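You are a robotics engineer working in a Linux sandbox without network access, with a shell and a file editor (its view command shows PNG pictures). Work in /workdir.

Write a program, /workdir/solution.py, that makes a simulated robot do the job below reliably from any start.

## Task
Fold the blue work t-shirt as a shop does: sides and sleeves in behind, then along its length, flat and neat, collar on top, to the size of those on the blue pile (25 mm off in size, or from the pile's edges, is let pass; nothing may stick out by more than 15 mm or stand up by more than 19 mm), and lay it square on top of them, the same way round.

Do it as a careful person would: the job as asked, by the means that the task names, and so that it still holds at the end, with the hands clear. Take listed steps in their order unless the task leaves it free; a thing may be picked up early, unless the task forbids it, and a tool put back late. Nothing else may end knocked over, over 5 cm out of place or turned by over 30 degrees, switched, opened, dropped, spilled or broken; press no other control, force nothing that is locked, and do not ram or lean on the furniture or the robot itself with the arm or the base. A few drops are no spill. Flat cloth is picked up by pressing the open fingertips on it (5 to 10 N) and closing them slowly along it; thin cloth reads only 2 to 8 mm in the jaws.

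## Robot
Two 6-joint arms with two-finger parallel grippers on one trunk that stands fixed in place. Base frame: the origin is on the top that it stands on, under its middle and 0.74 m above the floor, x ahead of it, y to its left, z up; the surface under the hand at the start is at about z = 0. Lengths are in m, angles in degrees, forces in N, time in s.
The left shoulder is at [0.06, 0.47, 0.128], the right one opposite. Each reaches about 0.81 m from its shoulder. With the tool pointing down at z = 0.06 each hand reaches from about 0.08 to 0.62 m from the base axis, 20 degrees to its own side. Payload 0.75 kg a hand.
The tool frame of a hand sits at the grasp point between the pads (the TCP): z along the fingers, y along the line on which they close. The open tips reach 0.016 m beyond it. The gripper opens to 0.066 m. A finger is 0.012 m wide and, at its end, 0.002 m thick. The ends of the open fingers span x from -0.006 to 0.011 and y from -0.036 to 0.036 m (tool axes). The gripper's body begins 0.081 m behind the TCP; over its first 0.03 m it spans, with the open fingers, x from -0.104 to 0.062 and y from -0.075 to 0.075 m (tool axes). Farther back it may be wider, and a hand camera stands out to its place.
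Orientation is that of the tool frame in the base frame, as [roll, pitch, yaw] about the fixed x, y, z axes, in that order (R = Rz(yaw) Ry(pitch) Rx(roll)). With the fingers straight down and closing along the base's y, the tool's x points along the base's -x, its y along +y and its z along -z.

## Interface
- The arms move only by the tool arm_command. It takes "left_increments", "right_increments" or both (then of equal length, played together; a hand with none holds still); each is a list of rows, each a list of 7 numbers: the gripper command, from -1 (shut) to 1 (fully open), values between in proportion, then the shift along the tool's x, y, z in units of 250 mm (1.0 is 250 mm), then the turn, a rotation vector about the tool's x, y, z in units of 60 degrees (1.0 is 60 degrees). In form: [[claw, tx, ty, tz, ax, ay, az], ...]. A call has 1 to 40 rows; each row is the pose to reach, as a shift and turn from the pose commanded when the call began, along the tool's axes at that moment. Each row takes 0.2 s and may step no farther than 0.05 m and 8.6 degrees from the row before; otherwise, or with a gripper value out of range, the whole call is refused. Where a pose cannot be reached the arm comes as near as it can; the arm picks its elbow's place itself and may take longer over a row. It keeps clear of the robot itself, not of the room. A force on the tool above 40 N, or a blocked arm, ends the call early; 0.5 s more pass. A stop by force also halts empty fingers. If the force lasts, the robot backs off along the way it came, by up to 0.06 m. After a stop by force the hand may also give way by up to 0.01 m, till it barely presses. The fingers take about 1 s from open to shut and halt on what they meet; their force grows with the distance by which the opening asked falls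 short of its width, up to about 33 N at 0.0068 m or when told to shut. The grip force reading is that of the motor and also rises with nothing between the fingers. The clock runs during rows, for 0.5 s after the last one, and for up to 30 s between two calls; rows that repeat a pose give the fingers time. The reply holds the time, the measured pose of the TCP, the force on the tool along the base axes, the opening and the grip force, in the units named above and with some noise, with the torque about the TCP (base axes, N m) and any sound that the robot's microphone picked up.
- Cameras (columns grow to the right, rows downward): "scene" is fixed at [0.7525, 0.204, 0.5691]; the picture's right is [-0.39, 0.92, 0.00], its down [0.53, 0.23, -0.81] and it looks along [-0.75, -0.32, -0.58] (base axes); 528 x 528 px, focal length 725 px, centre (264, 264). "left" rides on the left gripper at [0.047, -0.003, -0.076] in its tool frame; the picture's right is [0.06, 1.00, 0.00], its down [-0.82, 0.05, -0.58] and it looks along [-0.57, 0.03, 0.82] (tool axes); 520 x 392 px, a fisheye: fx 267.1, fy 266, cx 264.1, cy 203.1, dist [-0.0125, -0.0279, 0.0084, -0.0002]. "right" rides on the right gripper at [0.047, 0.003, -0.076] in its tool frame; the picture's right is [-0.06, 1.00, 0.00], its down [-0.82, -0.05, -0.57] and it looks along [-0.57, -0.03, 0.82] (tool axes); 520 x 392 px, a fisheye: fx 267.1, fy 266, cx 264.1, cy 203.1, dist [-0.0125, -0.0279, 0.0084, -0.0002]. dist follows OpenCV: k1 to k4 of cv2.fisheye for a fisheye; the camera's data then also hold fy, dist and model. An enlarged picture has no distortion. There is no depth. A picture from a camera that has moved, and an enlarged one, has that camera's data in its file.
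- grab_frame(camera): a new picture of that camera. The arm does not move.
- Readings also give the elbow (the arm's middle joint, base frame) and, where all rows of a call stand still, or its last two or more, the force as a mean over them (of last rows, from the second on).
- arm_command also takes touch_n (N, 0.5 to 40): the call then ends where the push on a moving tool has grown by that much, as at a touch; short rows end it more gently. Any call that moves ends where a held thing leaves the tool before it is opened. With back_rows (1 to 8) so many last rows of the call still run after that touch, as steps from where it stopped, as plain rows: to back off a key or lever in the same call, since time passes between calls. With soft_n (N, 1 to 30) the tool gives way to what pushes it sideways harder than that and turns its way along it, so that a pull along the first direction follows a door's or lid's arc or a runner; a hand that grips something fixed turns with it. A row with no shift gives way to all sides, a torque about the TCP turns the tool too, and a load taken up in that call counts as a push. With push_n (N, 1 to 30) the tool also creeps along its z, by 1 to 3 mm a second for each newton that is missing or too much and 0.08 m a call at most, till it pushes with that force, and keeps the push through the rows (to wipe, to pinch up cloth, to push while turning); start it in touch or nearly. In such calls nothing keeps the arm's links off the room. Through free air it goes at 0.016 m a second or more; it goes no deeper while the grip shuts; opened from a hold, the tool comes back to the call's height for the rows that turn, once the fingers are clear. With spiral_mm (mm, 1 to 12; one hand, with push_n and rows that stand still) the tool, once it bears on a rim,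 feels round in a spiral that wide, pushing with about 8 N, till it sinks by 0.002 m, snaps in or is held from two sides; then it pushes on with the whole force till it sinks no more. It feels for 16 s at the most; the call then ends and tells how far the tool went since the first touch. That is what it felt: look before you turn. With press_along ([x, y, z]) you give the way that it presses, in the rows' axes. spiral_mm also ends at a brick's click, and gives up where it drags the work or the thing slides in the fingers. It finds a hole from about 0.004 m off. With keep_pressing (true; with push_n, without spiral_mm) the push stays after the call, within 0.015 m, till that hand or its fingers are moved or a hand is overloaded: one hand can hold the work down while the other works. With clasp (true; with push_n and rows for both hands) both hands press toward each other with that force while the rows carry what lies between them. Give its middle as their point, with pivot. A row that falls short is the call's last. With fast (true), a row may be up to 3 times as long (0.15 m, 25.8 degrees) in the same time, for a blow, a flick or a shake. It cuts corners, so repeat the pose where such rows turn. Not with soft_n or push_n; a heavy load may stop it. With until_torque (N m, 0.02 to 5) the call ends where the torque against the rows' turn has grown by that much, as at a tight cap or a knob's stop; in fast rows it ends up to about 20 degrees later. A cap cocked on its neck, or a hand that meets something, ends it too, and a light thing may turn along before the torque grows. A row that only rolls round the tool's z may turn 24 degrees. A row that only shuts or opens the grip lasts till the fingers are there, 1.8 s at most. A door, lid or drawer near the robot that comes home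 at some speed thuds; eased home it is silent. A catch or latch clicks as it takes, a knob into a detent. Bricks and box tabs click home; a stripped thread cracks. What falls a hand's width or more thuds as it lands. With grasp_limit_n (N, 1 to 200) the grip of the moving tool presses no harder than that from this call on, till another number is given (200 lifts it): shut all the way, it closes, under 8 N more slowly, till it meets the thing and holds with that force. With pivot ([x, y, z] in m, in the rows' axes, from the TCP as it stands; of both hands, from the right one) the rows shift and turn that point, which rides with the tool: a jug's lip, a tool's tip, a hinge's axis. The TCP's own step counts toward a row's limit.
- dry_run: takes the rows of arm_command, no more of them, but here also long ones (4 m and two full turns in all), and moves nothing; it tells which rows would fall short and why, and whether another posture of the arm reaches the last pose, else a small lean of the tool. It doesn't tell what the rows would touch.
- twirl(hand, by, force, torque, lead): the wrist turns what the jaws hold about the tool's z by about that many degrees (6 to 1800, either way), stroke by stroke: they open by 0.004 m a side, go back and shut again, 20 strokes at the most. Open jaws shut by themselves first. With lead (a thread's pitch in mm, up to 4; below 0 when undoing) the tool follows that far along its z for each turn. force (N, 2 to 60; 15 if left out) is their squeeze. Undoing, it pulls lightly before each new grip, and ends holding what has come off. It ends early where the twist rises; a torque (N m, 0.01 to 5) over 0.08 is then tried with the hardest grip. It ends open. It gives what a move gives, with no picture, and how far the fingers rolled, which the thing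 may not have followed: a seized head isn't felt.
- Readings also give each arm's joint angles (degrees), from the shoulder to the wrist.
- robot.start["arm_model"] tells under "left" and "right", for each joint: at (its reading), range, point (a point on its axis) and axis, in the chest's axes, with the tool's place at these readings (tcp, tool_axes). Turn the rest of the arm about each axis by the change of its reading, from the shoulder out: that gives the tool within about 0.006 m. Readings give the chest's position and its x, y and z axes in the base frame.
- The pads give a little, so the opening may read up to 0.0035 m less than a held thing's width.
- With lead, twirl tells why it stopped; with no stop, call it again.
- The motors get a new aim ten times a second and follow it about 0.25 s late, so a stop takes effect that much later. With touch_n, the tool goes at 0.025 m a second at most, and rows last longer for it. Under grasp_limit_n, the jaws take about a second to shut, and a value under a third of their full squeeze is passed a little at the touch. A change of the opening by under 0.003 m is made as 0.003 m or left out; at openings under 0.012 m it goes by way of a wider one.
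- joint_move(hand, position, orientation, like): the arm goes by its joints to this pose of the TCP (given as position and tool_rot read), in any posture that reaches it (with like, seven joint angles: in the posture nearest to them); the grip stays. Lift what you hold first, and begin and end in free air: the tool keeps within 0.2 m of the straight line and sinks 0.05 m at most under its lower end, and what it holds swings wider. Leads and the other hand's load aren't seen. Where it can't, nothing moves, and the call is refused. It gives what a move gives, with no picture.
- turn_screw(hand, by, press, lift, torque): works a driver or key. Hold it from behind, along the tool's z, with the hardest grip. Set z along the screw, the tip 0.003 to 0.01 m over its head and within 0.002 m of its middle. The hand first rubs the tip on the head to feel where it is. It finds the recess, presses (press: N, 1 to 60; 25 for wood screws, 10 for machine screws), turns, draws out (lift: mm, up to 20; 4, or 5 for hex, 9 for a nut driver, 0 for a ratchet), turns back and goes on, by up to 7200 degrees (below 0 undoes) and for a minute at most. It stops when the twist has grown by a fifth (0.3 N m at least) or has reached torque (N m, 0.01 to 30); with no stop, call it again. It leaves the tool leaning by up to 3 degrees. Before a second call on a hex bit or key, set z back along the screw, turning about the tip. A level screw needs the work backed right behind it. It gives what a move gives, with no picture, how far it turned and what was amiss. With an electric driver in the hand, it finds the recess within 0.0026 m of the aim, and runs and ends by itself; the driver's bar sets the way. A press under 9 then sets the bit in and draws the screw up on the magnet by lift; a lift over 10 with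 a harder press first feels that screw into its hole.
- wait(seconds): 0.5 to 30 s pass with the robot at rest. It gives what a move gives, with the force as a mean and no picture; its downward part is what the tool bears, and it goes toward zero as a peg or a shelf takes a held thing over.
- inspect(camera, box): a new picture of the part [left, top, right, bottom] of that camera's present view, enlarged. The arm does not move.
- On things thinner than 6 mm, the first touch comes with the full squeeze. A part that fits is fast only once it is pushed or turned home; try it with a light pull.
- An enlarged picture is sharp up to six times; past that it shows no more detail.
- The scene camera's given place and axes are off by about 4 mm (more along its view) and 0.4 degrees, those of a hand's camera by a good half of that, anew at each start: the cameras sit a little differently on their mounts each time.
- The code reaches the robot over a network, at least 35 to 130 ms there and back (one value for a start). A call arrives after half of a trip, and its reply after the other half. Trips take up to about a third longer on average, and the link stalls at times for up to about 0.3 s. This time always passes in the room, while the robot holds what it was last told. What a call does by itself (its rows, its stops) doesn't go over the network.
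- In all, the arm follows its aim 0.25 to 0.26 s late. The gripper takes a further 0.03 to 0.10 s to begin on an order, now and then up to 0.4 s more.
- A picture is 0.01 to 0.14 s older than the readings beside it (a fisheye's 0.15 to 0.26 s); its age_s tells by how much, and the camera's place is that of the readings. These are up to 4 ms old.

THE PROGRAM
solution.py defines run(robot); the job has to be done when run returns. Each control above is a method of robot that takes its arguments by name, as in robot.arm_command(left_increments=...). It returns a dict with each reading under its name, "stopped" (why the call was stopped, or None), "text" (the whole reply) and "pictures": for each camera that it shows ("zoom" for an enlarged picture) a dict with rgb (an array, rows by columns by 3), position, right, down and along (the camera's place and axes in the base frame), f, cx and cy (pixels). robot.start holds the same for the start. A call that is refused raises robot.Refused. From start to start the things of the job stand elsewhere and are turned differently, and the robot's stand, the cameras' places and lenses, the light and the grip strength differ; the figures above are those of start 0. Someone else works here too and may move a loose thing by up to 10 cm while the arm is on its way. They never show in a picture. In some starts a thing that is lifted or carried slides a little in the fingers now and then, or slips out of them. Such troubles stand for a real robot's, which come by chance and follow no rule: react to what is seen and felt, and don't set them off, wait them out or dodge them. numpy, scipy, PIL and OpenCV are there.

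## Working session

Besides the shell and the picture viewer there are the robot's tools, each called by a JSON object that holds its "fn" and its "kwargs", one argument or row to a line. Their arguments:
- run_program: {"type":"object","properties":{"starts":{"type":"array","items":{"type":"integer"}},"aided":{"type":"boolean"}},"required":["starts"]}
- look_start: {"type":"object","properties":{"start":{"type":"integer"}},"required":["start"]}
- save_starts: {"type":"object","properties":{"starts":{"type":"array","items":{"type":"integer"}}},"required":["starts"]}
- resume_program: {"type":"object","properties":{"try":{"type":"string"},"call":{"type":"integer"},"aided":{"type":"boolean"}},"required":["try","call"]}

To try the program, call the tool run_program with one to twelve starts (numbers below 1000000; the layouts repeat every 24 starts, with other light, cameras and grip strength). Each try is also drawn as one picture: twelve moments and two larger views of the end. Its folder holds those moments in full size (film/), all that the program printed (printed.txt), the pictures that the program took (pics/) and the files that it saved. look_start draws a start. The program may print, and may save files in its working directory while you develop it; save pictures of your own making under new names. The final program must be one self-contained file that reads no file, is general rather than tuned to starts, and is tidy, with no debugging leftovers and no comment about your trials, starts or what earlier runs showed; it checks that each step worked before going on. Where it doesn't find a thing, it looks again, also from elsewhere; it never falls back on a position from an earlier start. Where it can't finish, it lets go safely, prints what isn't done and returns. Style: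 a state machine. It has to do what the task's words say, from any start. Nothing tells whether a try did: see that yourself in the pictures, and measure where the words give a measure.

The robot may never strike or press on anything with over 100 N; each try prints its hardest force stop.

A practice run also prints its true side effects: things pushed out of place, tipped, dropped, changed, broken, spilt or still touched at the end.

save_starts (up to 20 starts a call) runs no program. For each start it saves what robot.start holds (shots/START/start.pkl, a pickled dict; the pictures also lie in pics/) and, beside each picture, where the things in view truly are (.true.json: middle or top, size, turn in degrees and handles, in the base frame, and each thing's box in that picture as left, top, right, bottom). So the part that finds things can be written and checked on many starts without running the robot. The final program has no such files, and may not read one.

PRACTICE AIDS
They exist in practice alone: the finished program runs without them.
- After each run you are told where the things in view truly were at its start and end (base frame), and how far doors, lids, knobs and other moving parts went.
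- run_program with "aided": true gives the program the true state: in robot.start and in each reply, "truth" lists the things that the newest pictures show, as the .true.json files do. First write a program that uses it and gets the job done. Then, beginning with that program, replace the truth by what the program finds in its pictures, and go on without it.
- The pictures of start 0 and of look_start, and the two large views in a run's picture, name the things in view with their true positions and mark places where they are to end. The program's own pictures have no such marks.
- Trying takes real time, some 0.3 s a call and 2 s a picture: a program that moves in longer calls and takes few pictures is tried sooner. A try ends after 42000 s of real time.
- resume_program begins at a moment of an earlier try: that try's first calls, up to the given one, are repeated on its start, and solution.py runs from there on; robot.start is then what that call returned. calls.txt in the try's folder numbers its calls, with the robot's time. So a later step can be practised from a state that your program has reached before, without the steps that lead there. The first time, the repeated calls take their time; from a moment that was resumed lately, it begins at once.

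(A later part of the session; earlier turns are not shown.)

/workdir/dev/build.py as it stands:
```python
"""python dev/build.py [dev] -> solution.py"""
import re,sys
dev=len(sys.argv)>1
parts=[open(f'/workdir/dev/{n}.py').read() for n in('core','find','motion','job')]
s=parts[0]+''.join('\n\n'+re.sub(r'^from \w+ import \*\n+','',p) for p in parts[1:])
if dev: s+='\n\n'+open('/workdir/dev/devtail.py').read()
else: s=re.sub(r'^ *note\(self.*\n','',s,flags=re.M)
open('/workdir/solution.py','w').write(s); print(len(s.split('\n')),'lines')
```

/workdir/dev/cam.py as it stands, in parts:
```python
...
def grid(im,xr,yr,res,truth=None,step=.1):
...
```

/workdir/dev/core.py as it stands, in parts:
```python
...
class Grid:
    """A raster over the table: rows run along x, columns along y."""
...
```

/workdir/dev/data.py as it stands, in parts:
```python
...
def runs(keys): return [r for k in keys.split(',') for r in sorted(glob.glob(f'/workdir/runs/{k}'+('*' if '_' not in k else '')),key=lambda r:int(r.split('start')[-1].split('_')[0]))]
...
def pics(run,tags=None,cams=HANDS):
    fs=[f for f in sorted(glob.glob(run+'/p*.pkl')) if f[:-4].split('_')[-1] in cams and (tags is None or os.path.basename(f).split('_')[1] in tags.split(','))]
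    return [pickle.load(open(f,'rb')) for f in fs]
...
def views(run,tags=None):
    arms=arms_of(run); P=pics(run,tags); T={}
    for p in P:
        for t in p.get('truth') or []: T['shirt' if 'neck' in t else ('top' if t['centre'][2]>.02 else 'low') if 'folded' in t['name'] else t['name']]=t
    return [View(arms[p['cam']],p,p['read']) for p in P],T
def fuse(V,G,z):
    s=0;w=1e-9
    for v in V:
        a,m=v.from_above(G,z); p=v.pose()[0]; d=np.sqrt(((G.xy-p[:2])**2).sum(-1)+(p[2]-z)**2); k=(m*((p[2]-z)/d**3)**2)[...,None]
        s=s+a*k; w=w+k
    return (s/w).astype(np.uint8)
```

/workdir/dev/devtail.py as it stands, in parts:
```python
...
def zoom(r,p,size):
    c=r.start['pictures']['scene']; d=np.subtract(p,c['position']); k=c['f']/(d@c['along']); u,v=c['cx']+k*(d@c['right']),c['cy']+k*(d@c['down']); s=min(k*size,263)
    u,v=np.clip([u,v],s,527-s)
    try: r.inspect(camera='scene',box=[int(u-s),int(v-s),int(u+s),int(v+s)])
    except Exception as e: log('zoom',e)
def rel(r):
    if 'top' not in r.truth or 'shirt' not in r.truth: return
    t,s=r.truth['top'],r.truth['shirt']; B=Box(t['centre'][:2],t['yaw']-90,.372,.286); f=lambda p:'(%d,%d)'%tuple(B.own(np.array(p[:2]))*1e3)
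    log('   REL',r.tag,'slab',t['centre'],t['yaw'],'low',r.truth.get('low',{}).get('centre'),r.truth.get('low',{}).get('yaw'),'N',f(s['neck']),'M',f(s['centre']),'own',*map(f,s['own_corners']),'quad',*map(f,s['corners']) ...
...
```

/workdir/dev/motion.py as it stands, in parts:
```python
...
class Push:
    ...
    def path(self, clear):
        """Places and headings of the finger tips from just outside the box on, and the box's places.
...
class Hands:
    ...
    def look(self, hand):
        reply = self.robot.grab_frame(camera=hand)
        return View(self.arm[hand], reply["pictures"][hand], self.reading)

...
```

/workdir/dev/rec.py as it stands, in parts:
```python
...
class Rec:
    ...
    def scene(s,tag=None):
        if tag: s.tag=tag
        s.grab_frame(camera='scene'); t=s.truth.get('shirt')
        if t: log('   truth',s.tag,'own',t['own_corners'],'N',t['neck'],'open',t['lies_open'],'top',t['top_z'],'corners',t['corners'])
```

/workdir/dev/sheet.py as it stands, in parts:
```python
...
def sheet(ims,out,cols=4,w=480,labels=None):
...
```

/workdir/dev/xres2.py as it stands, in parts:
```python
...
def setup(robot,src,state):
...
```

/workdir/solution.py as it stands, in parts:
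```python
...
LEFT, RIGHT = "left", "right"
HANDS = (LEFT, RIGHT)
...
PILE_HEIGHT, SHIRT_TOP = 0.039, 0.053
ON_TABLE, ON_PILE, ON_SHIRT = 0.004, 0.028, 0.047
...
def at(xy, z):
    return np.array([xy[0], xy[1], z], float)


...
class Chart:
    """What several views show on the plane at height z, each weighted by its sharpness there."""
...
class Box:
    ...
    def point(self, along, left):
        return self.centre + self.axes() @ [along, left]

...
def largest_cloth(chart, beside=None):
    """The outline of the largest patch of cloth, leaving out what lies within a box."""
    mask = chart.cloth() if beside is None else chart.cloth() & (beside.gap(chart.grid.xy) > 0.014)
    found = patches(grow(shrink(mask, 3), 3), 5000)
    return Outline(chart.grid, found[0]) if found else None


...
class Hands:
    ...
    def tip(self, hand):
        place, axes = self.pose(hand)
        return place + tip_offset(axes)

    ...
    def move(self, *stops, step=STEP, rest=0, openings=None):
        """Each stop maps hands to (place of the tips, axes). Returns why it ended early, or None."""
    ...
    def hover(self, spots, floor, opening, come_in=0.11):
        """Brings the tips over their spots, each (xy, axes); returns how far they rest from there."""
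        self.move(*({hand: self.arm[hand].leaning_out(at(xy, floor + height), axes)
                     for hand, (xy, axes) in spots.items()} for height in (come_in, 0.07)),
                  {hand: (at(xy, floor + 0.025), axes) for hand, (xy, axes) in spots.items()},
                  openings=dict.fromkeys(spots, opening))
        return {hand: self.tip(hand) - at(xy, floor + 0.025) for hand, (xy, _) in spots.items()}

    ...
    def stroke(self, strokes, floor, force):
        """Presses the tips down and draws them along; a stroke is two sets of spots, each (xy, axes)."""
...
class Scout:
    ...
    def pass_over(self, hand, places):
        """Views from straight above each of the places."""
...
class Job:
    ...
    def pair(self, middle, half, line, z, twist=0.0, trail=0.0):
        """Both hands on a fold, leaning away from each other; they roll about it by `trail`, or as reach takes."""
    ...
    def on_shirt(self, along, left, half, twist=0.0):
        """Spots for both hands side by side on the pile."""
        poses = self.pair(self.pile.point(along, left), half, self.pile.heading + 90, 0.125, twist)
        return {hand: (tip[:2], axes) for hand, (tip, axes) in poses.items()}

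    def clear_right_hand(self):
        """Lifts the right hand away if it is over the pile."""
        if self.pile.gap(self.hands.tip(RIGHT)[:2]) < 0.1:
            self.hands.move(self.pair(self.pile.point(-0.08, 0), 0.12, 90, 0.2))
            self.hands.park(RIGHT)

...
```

View /workdir/viz/s.png

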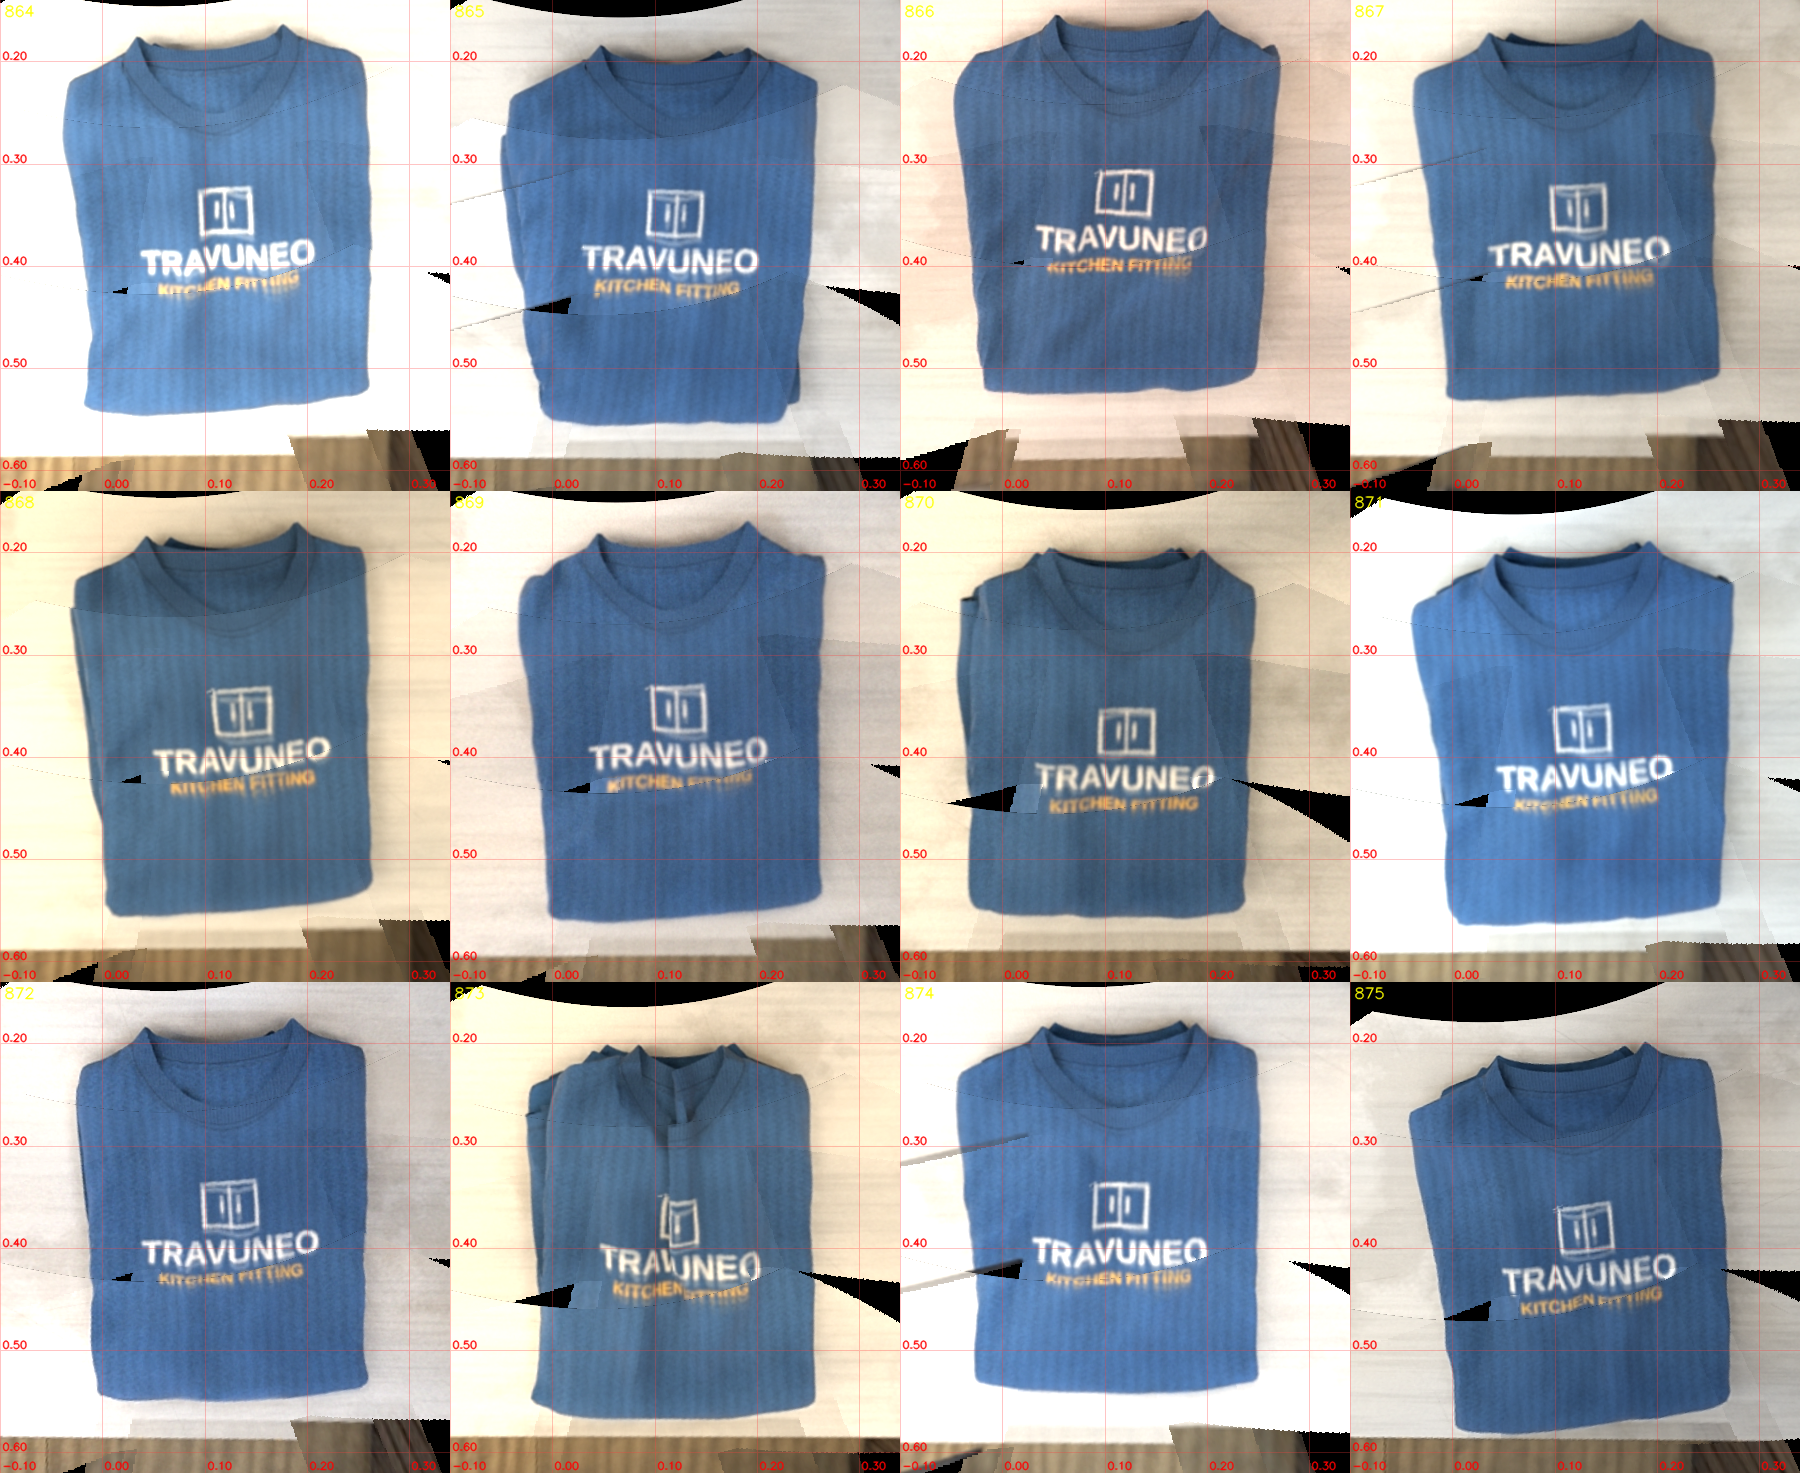

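```bash
cd /workdir && cat dev/fz.py && python dev/fz.py 057_start873,057_start865,057_start866,057_start871 pleat,up,turn 3 640 0.1 0.66 -0.52 0.52 0.01
```

```text
"""python dev/fz.py runs tags cols w x0 x1 y0 y1 z : fused hand-camera orthos"""
import sys; sys.path.insert(0,'/workdir/dev')
from data import *
a=sys.argv[1:]; r=[float(x) for x in a[4:]]; w=int(a[3]); res=(r[3]-r[2])/w; ims=[];L=[]
for run in runs(a[0]):
    for tag in a[1].split(','):
        V,T=views(run,tag)
        if V: ims.append(cam.grid(np.clip(fuse(V,Grid(r[:2],r[2:4],res),r[4])*1.25,0,255).astype(np.uint8),r[:2],r[2:4],res,list(T.values()))); L.append(name(run)+' '+tag)
sheet(ims,'/workdir/viz/s.png',int(a[2]),w,L)
```

View /workdir/viz/s.png

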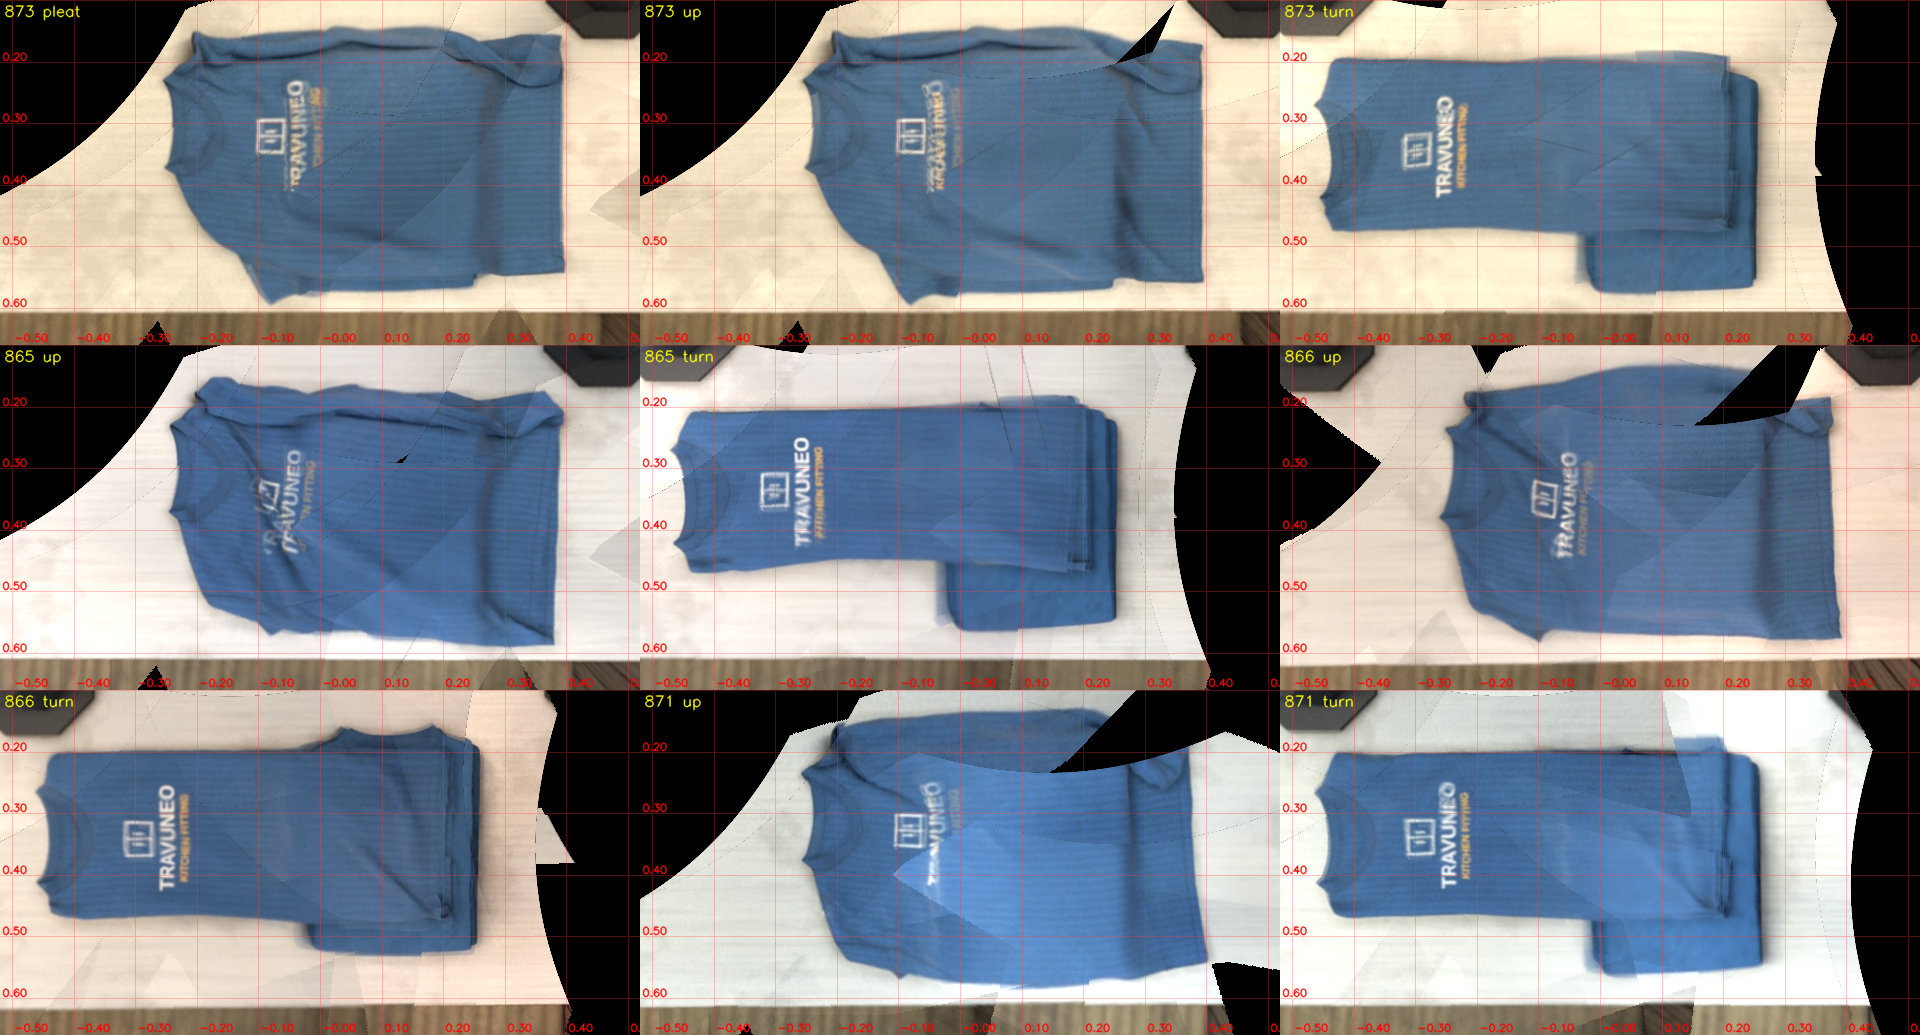

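```bash
cd /workdir && sed -n 125,152p runs/056_start844/calls.txt | cut -c1-120; sed -n '/## patted/,/## flatten/p' runs/056_start844/log.txt | cut -c1-260; ls runs | tail -70 | head -12; ls -d runs/04[5-9]* runs/050*; tail -30 runs/050*/solution.py
```

```text
125 206.4 s arm_command
126 208.1 s arm_command
127 210.3 s arm_command
128 212.4 s arm_command
129 214.4 s arm_command
130 215.7 s arm_command
131 218.4 s arm_command
132 221.6 s arm_command
133 221.7 s grab_frame
134 223.1 s arm_command
135 223.2 s grab_frame
136 224.5 s arm_command
137 224.6 s grab_frame
138 225.0 s grab_frame
139 227.8 s arm_command
140 229.5 s arm_command
141 231.5 s arm_command
142 233.1 s arm_command
143 235.9 s arm_command
144 239.1 s arm_command
145 239.2 s grab_frame
146 240.6 s arm_command
147 240.6 s grab_frame
148 242.0 s arm_command
149 242.1 s grab_frame
150 242.5 s grab_frame
151 245.3 s arm_command
152 247.2 s arm_command
## patted
## square_up
[130 t=215.7 real=2879] squareup0 L[0.29  0.241 0.212] F[ 1 -1 -5] w0.0335 R[ 0.288 -0.002  0.203] F[ 1  1 -4] w0.0335 
[131 t=218.4 real=2882] squareup0 R[ 0.322 -0.42   0.315] F[-1 -1 -6] w0.0335 
[132 t=221.6 real=2885] squareup0 L[0.239 0.116 0.245] F[-3  9 -6] w0.0656 
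[134 t=223.1 real=2886] squareup0 L[0.36  0.121 0.246] F[-9  9 -7] w0.0656 
[136 t=224.5 real=2888] squareup0 L[0.492 0.131 0.246] F[-13  11  -9] w0.0656 
## packet {'pile': [0.369, 0.124], 'size': [0.383, 0.314], 'off_size': 0.02, 'off_edges': 0.013, 'off_print': 0.02, 'shift': [-0.016, -0.003]}
   truth packet0 own [[0.25, 0.04, 0.046], [0.242, 0.17, 0.046], [0.255, 0.158, 0.048], [0.276, 0.101, 0.054]] N [0.193, 0.101, 0.041] open 0.3 top 0.071 corners [[0.544, 0.002, 0.064], [0.531, 0.261, 0.056], [0.192, 0.261, 0.049], [0.236, -0.049, 0.031]]
   REL packet0 slab [0.372, 0.122, 0.029] 92.0 low [0.358, 0.13, 0.009] 90.0 N (-179,-14) M (4,0) own (-124,-77) (-128,52) (-115,40) (-96,-17) quad (167,-125) (163,133) (-175,145) (-141,-166) top 0.071
[139 t=227.8 real=2891] packet0 L[0.375 0.273 0.216] F[ 7 -3  1] w0.0656 R[ 0.369 -0.031  0.217] F[-7 -9 -4] w0.0335 
[140 t=229.5 real=2893] packet0 L[0.449 0.208 0.115] F[2 0 4] w0.0335 R[0.454 0.046 0.114] F[1 2 4] w0.0335 
[141 t=231.5 real=2957] packet0 L[0.484 0.222 0.113] F[ 3 -2  3] w0.0335 R[0.489 0.034 0.107] F[4 4 3] w0.0335 
## square_up
[142 t=233.1 real=2964] squareup1 L[0.295 0.24  0.219] F[ 7 -3  2] w0.0335 R[ 0.294 -0.002  0.209] F[ 7 10  2] w0.0335 
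[143 t=235.9 real=2967] squareup1 R[ 0.321 -0.419  0.315] F[-2 -1 -5] w0.0335 
[144 t=239.1 real=2969] squareup1 L[0.239 0.116 0.245] F[-4  8 -5] w0.0656 
[146 t=240.6 real=2972] squareup1 L[0.36  0.12  0.245] F[-8 11 -6] w0.0656 
[148 t=242.0 real=2974] squareup1 L[0.492 0.13  0.247] F[-14  11  -9] w0.0656 
## packet {'pile': [0.369, 0.124], 'size': [0.379, 0.317], 'off_size': 0.023, 'off_edges': 0.016, 'off_print': 0.007, 'shift': [-0.003, -0.004]}
   truth packet1 own [[0.251, 0.04, 0.046], [0.243, 0.17, 0.045], [0.261, 0.159, 0.048], [0.285, 0.102, 0.054]] N [0.204, 0.102, 0.041] open 0.3 top 0.071 corners [[0.552, 0.002, 0.06], [0.537, 0.262, 0.051], [0.202, 0.259, 0.057], [0.243, -0.049, 0.04]]
   REL packet1 slab [0.372, 0.122, 0.029] 92.0 low [0.358, 0.13, 0.009] 90.0 N (-168,-14) M (10,1) own (-123,-77) (-127,52) (-109,40) (-87,-16) quad (175,-126) (169,134) (-165,142) (-134,-166) top 0.071
## flatten
051_start742
051_start743
051_start744
051_start745
051_start746
051_start747
051_start748
051_start749
051_start750
051_start751
052_start756
052_start757
runs/045_start734
runs/046_start734
runs/047_start729
runs/048_start729
runs/049_start734
runs/050_start729
    arrays,boxes,job.hands.aim,job.hands.claw,cal,job.scout.y_range=pickle.load(open(f'{d}/{state}.pk','rb'))
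    vars(job).update(arrays,**{k:Box(**v) for k,v in boxes.items()})
    for h,(o,m) in cal.items(): job.arm[h].offsets,job.arm[h].mount=o,m
    cast=pickle.load(open(d+'/cast.pk','rb')); pickle.dump(cast,open('cast.pk','wb'))
    for h,c in cast.items(): job.arm[h].cast=c
    job.print_place=np.array([.036,.001]); job.undone.append('pile back'); log('variant resume')
    return job,r
def rep(job,r,tag,sweep=False):
    r.scene(tag); 
    if sweep:
        c=job.pile.centre
        for h,spots in((RIGHT,((-.14,-.09),(-.02,-.1),(.1,-.09))),(LEFT,((-.14,.09),(-.02,.1),(.1,.09),(-.04,0)))):
            job.hands.make_way(h,[c])
            for d in spots:
                job.hands.move({h:job.arm[h].reaching(at(c+d,.23),0,spare=8)},rest=1,openings={h:OPEN}); job.hands.look(h)
        job.hands.move(job.pair(c,.18,90,.25))
    else: job.hands.look(LEFT)
    rel(r)
def run(robot):
    job,r=setup(robot,'044_start729','s127_patted'); H=job.hands; P=job.pile
    job.square_up(); job.clear_right_hand(); rep(job,r,'a')
    one=lambda a,l:{LEFT:(P.point(a,l),job.arm[LEFT].reaching(at(P.point(a,l),.05),-90,spare=26)[1])}
    off=H.hover(one(-.06,0),SHIRT_TOP+.02,.034)[LEFT]; log('off',off); xy,A=one(-.06,0)[LEFT]
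    for z in(.05,.046,.042): H.move({LEFT:(at(xy,z)-off,A)},rest=1); log('   REL probe',z,H.tip(LEFT),H.reading['left_wrist_force'])
    H.rise(LEFT,by=.06); rep(job,r,'a2')
    H.stroke([(one(a,0),one(a,0)) for a in(-.09,-.03,.03)],SHIRT_TOP,16); rep(job,r,'b')
    H.stroke([(one(a,l),one(a,l)) for a in(-.07,0) for l in(-.03,.03)],SHIRT_TOP,16); H.rise(LEFT,by=.12); rep(job,r,'c')
    H.move(job.pair(P.centre,.18,90,.25))
    H.stroke([[job.on_shirt(a,0,half,8) for half in(.06,.085)] for a in(-.02,-.08)],SHIRT_TOP); job.clear_right_hand(); rep(job,r,'d')
    H.stroke([(one(a,0),one(a,0)) for a in(-.09,-.03,.03)],SHIRT_TOP,16); H.rise(LEFT,by=.12);  rep(job,r,'e',True)
```

```bash
cd /workdir && cat >> dev/xres2.py <<'EOF'
def measure(job,r,tag):
    r.tag=tag; job.clear_right_hand(); P=job.pile
    V=job.scout.pass_over(LEFT,[P.point(a,0) for a in(-.13,-.01,.12)])
    own=P.own(largest_cloth(Chart(V,ON_SHIRT)).cells); A=np.array([-.14,-.12,-.1,-.07,-.03,.02,.08,.14])
    e=np.array([[f(own[np.abs(own[:,0]-a)<.004,1]) for f in(np.min,np.max)] for a in A])
    log('   REL prof',tag,'R',(e[:,0]*1e3).round().astype(int),'L',(e[:,1]*1e3).round().astype(int),'size',np.round(cv2.minAreaRect(1000*own.astype(np.float32))[1]))
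    r.scene(tag); rel(r); job.own=own
    return own
def sides(job,aL,yL,aR,yR,z,twist=0):
    P=job.pile; ax=job.on_shirt((aL+aR)/2,0,.14,twist)
    return {LEFT:(at(P.point(aL,yL),z),ax[LEFT][1]),RIGHT:(at(P.point(aR,yR),z),ax[RIGHT][1])}
def flat2(s): return {h:(t[:2],a) for h,(t,a) in s.items()}
def tips(job,tag): log('   REL tips',tag,*[(np.r_[job.pile.own(job.hands.tip(h)[:2]),job.hands.tip(h)[2]]*1e3).round() for h in HANDS])
EOF
cat > dev/mk.sh <<'EOF'
#!/bin/bash
# usage: dev/mk.sh < experiment body
cd /workdir; python dev/build.py dev >/dev/null; cat dev/xres2.py >> solution.py; cat >> solution.py; python -c "import ast;ast.parse(open('solution.py').read())"
EOF
chmod +x dev/mk.sh; dev/mk.sh <<'EOF'
def run(robot):
    job,r=setup(robot,'056_start844','s150_flatten'); H=job.hands; P=job.pile
    own=measure(job,r,'a'); yR,yL=own[:,1].min(),own[:,1].max(); aL,aR=-.135,-.108
    H.move(job.pair(P.centre,.17,90,.2))
    off=H.hover(flat2(sides(job,aL,yL+.016,aR,yR-.016,0)),.036,.034); tips(job,'hover')
    S=lambda d,z:{h:(t-off[h],a) for h,(t,a) in sides(job,aL,yL-d,aR,yR+d,z).items()}
    H.move(S(-.016,.036),step=.02); tips(job,'down')
    H.move(S(.002,.039),S(.012,.046),S(.026,.049),step=.01); tips(job,'in'); zoom(r,(.25,.12,.05),.2)
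    H.move(S(.026,.1),step=.02)
    measure(job,r,'b')
    H.move(job.pair(P.centre,.17,90,.2))
    H.stroke([[job.on_shirt(-.155,-.012,half,4) for half in(.07,.09)]],SHIRT_TOP-.008,force=5)
    measure(job,r,'c')
EOF
```

```text
(no output)
```

{"fn": "resume_program", "kwargs": {
  "try": "056_start844",
  "call": 150,
  "aided": true
}}

```text
start 844: the program ran to its end; ended at 286 s after 36 calls; force stops 0; side effects: crew pile was pushed out of place; picture: runs/058_start844/film.png
truly, at the start (base frame, m): blue work t-shirt middle [0.377, 0.007, 0.021], its own corners (two of the hem, then the upper outer ends) [[0.539, 0.243, 0.012], [0.516, 0.081, 0.002], [0.361, -0.181, 0.008], [0.374, 0.081, 0.035]], the middle of its top edge [0.396, -0.193, 0.002], 23% lying open
truly, at the end (base frame, m): blue work t-shirt middle [0.381, 0.124, 0.05], its own corners (two of the hem, then the upper outer ends) [[0.251, 0.04, 0.046], [0.243, 0.171, 0.045], [0.261, 0.159, 0.048], [0.284, 0.103, 0.054]], the middle of its top edge [0.203, 0.103, 0.041], 30% lying open; folded blue work t-shirt middle [0.372, 0.122, 0.029], turned 92.0 degrees; folded blue work t-shirt middle [0.358, 0.13, 0.009], turned 90.0 degrees
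```

```bash
cd /workdir; grep REL runs/058_start844/log.txt | cut -c1-250; python dev/fz.py 058 a,b,c 3 600 0.14 0.62 -0.1 0.34 0.047; ls runs/058_start844/*zoom*; cat dev/sc.py
```

```text
   REL prof a R [-157 -162 -161 -158 -154 -147 -136 -137] L [152 153 154 152 148 144 138 131] size [379. 317.]
   REL a slab [0.372, 0.122, 0.029] 92.0 low [0.358, 0.13, 0.009] 90.0 N (-168,-14) M (10,1) own (-123,-77) (-127,52) (-109,40) (-87,-16) quad (175,-126) (169,134) (-165,142) (-134,-166) top 0.071
   REL tips hover [-134.  173.   69.] [-108. -180.   67.]
   REL tips down [-134.  171.   36.] [-108. -178.   36.]
   REL tips in [-140.  132.   43.] [-110. -140.   44.]
   REL prof b R [-155 -158 -159 -156 -153 -145 -136 -139] L [150 153 154 154 148 144 136 131] size [380. 314.]
   REL b slab [0.372, 0.122, 0.029] 92.0 low [0.358, 0.13, 0.009] 90.0 N (-168,-14) M (10,1) own (-123,-77) (-127,52) (-109,40) (-87,-16) quad (175,-126) (169,134) (-166,140) (-141,-155) top 0.071
   REL prof c R [-153 -158 -159 -156 -152 -145 -134 -137] L [154 155 156 154 148 144 136 133] size [382. 316.]
   REL c slab [0.372, 0.122, 0.029] 92.0 low [0.358, 0.13, 0.009] 90.0 N (-169,-13) M (9,1) own (-123,-77) (-127,53) (-109,40) (-88,-15) quad (175,-126) (168,134) (-165,147) (-141,-156) top 0.071
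"""python dev/sc.py runs tags cols w [cam]: raw pictures sheet"""
import sys; sys.path.insert(0,'/workdir/dev')
from data import *
a=sys.argv[1:]; ims=[];L=[]
for run in runs(a[0]):
    for tag in a[1].split(','):
        for p in pics(run,tag,tuple(a[4].split(',')) if len(a)>4 else ('scene',)):
            ims.append(p['rgb']); L.append(f"{name(run)} {tag} {p['n']}")
sheet(ims,'/workdir/viz/s.png',int(a[2]),int(a[3]),L)ls: cannot access 'runs/058_start844/*zoom*': No such file or directory
```

View /workdir/viz/s.png

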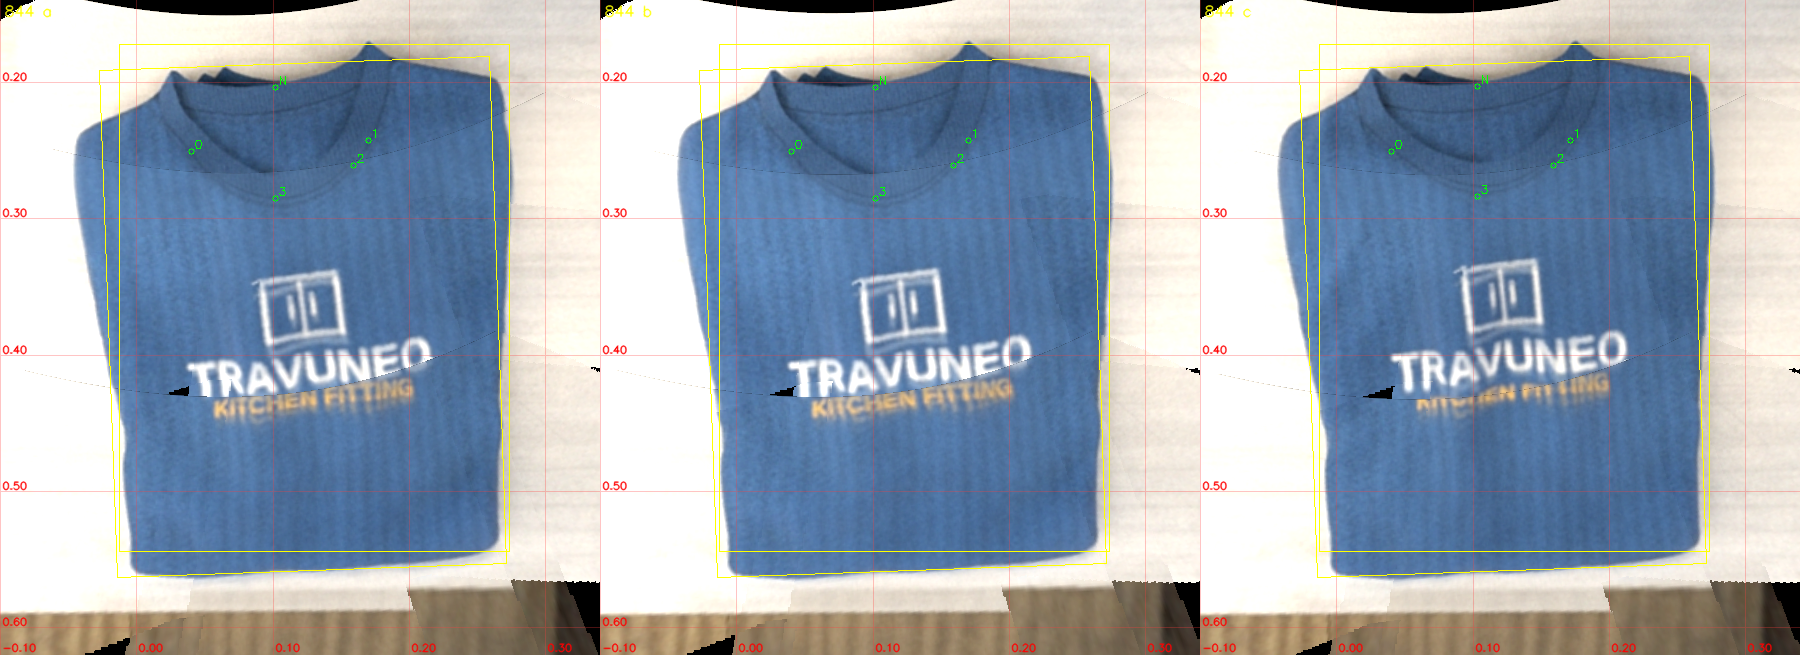

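```bash
cd /workdir; dev/mk.sh <<'EOF'
def run(robot):
    job,r=setup(robot,'056_start844','s150_flatten'); H=job.hands; P=job.pile
    yR,yL=-.162,.154; aL,aR=-.125,-.1
    H.move(job.pair(P.centre,.17,90,.2))
    off=H.hover(flat2(sides(job,aL,yL+.016,aR,yR-.016,0)),.036,.05); tips(job,'hover')
    S=lambda d,z:{h:(t-off[h],a) for h,(t,a) in sides(job,aL,yL-d,aR,yR+d,z).items()}
    r.tag='in'
    H.move(S(-.016,.036),S(.002,.039),S(.012,.046),S(.026,.05),S(.052,.053),step=.014); tips(job,'in'); zoom(r,(.25,.12,.05),.2); H.look(LEFT); H.look(RIGHT)
    H.move(S(.052,.11),step=.02)
    measure(job,r,'b'); zoom(r,(.3,.12,.05),.22)
    H.move(job.pair(P.centre,.17,90,.2))
    H.stroke([[job.on_shirt(-.155,-.012,half,4) for half in(.06,.085)]],SHIRT_TOP-.008,force=5)
    measure(job,r,'c'); zoom(r,(.3,.12,.05),.22)
EOF
```

```text
(no output)
```

{"fn": "resume_program", "kwargs": {
  "try": "056_start844",
  "call": 150,
  "aided": true
}}

```text
start 844: the program ran to its end; ended at 281 s after 32 calls; force stops 0; side effects: crew pile was pushed out of place; picture: runs/059_start844/film.png
truly, at the start (base frame, m): blue work t-shirt middle [0.377, 0.007, 0.021], its own corners (two of the hem, then the upper outer ends) [[0.539, 0.243, 0.012], [0.516, 0.081, 0.002], [0.361, -0.181, 0.008], [0.374, 0.081, 0.035]], the middle of its top edge [0.396, -0.193, 0.002], 23% lying open
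truly, at the end (base frame, m): blue work t-shirt middle [0.381, 0.124, 0.05], its own corners (two of the hem, then the upper outer ends) [[0.251, 0.046, 0.045], [0.244, 0.169, 0.045], [0.262, 0.157, 0.048], [0.284, 0.103, 0.053]], the middle of its top edge [0.204, 0.097, 0.041], 29% lying open; folded blue work t-shirt middle [0.372, 0.122, 0.029], turned 92.0 degrees; folded blue work t-shirt middle [0.358, 0.13, 0.009], turned 90.0 degrees
```

```bash
cd /workdir && cat > dev/xs.py <<'EOF'
"""python dev/xs.py run : orthos of each measured tag + zooms + raw hand pics of tag in*"""
import sys; sys.path.insert(0,'/workdir/dev')
from data import *
r=[.14,.6,-.11,.35]; w=int(sys.argv[2]) if len(sys.argv)>2 else 450; res=(r[3]-r[2])/w; ims=[];L=[]
for run in runs(sys.argv[1]):
    print(''.join(l[7:240].rstrip()+'\n' for l in open(run+'/log.txt') if 'REL' in l or 'text:' in l))
    tags=list(dict.fromkeys(os.path.basename(f).split('_')[1] for f in sorted(glob.glob(run+'/p*.pkl'))))
    for tag in tags:
        if not tag: continue
        V,T=views(run,tag)
        if len(V)>=3: ims.append(cam.grid(np.clip(fuse(V,Grid(r[:2],r[2:4],res),.05)*1.3,0,255).astype(np.uint8),r[:2],r[2:4],res,[T[k] for k in T if k!='low'])); L.append(tag)
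        else:
            for v in V: ims.append(cv2.resize(v.rgb,(w,w))); L.append(tag+' '+v.arm.name)
        for p in pics(run,tag,('scene',)):
            if p['f']>900: ims.append(p['rgb']); L.append(tag)
sheet(ims,'/workdir/viz/s.png',4,w,L)
EOF
python dev/xs.py 059
```

```text
tips hover [-126.  173.   67.] [ -99. -180.   69.]
tips in [-128.  106.   48.] [-102. -114.   46.]
prof b R [-145 -152 -155 -156 -152 -145 -136 -137] L [146 147 150 148 146 144 138 133] size [377. 307.]
b slab [0.372, 0.122, 0.029] 92.0 low [0.358, 0.13, 0.009] 90.0 N (-168,-15) M (10,1) own (-123,-70) (-126,48) (-108,37) (-86,-16) quad (175,-126) (168,134) (-163,140) (-138,-149) top 0.073
prof c R [-147 -152 -155 -156 -153 -145 -136 -137] L [148 149 150 148 146 142 136 131] size [307. 380.]
c slab [0.372, 0.122, 0.029] 92.0 low [0.358, 0.13, 0.009] 90.0 N (-168,-19) M (9,1) own (-123,-71) (-126,51) (-108,38) (-88,-15) quad (175,-126) (168,134) (-166,141) (-150,-143) top 0.073
```

View /workdir/viz/s.png

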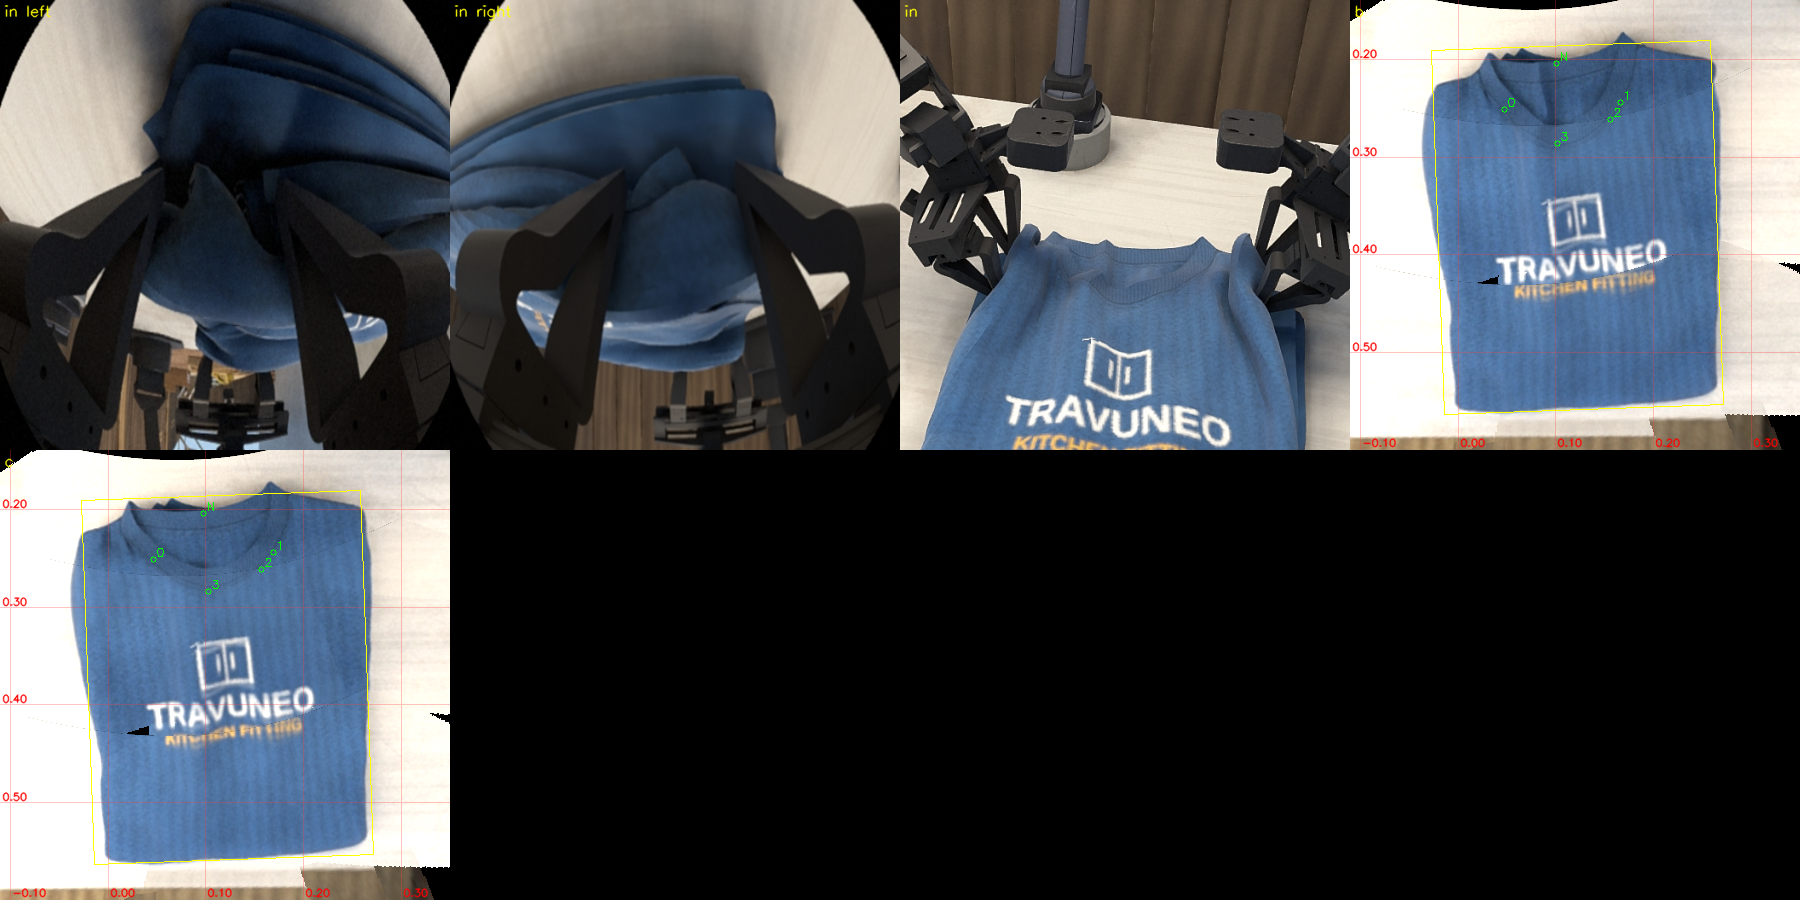

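```bash
cd /workdir && dev/mk.sh <<'EOF'
def run(robot):
    job,r=setup(robot,'056_start844','s150_flatten'); H=job.hands; P=job.pile
    yR,yL=-.134,.130; aL,aR=-.12,-.105
    H.move(job.pair(P.centre,.17,90,.2))
    off=H.hover(flat2(sides(job,aL,yL,aR,yR,0)),.06,.05); tips(job,'hover')
    S=lambda d,z:{h:(t-off[h],a) for h,(t,a) in sides(job,aL,yL-d,aR,yR+d,z).items()}
    r.tag='in'
    H.move(S(0,.045),S(0,.045),S(.028,.047),step=.014); tips(job,'in'); zoom(r,(.25,.12,.05),.2)
    H.move(S(.028,.11),step=.02)
    measure(job,r,'b'); zoom(r,(.3,.12,.05),.19)
    H.move(job.pair(P.centre,.17,90,.2))
    H.stroke([[job.on_shirt(-.155,-.012,half,4) for half in(.06,.085)]],SHIRT_TOP-.008,force=5)
    measure(job,r,'c'); zoom(r,(.3,.12,.05),.19)
EOF
```

```text
(no output)
```

{"fn": "resume_program", "kwargs": {
  "try": "056_start844",
  "call": 150,
  "aided": true
}}

```text
start 844: the program ran to its end; ended at 280 s after 30 calls; force stops 0; side effects: crew pile was pushed out of place; picture: runs/060_start844/film.png
truly, at the start (base frame, m): blue work t-shirt middle [0.377, 0.007, 0.021], its own corners (two of the hem, then the upper outer ends) [[0.539, 0.243, 0.012], [0.516, 0.081, 0.002], [0.361, -0.181, 0.008], [0.374, 0.081, 0.035]], the middle of its top edge [0.396, -0.193, 0.002], 23% lying open
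truly, at the end (base frame, m): blue work t-shirt middle [0.382, 0.123, 0.05], its own corners (two of the hem, then the upper outer ends) [[0.252, 0.043, 0.045], [0.244, 0.164, 0.045], [0.262, 0.154, 0.048], [0.285, 0.101, 0.053]], the middle of its top edge [0.203, 0.096, 0.041], 29% lying open; folded blue work t-shirt middle [0.372, 0.122, 0.029], turned 92.0 degrees; folded blue work t-shirt middle [0.358, 0.13, 0.009], turned 90.0 degrees
```

```bash
cd /workdir; python dev/xs.py 060
```

```text
tips hover [-120.  133.   91.] [-105. -135.   91.]
tips in [-117.  106.   46.] [-101. -112.   46.]
prof b R [-145 -154 -155 -148 -150 -145 -134 -135] L [138 139 138 140 140 140 134 129] size [377. 295.]
b slab [0.372, 0.122, 0.029] 92.0 low [0.358, 0.13, 0.009] 90.0 N (-168,-16) M (11,0) own (-122,-74) (-126,45) (-107,34) (-85,-18) quad (175,-126) (167,135) (-164,132) (-133,-153) top 0.072
prof c R [-153 -156 -155 -150 -152 -145 -136 -137] L [146 147 146 144 144 142 134 131] size [383. 304.]
c slab [0.372, 0.122, 0.029] 92.0 low [0.358, 0.13, 0.009] 90.0 N (-169,-20) M (10,0) own (-122,-74) (-126,46) (-108,35) (-87,-17) quad (175,-126) (167,135) (-166,141) (-136,-158) top 0.071
```

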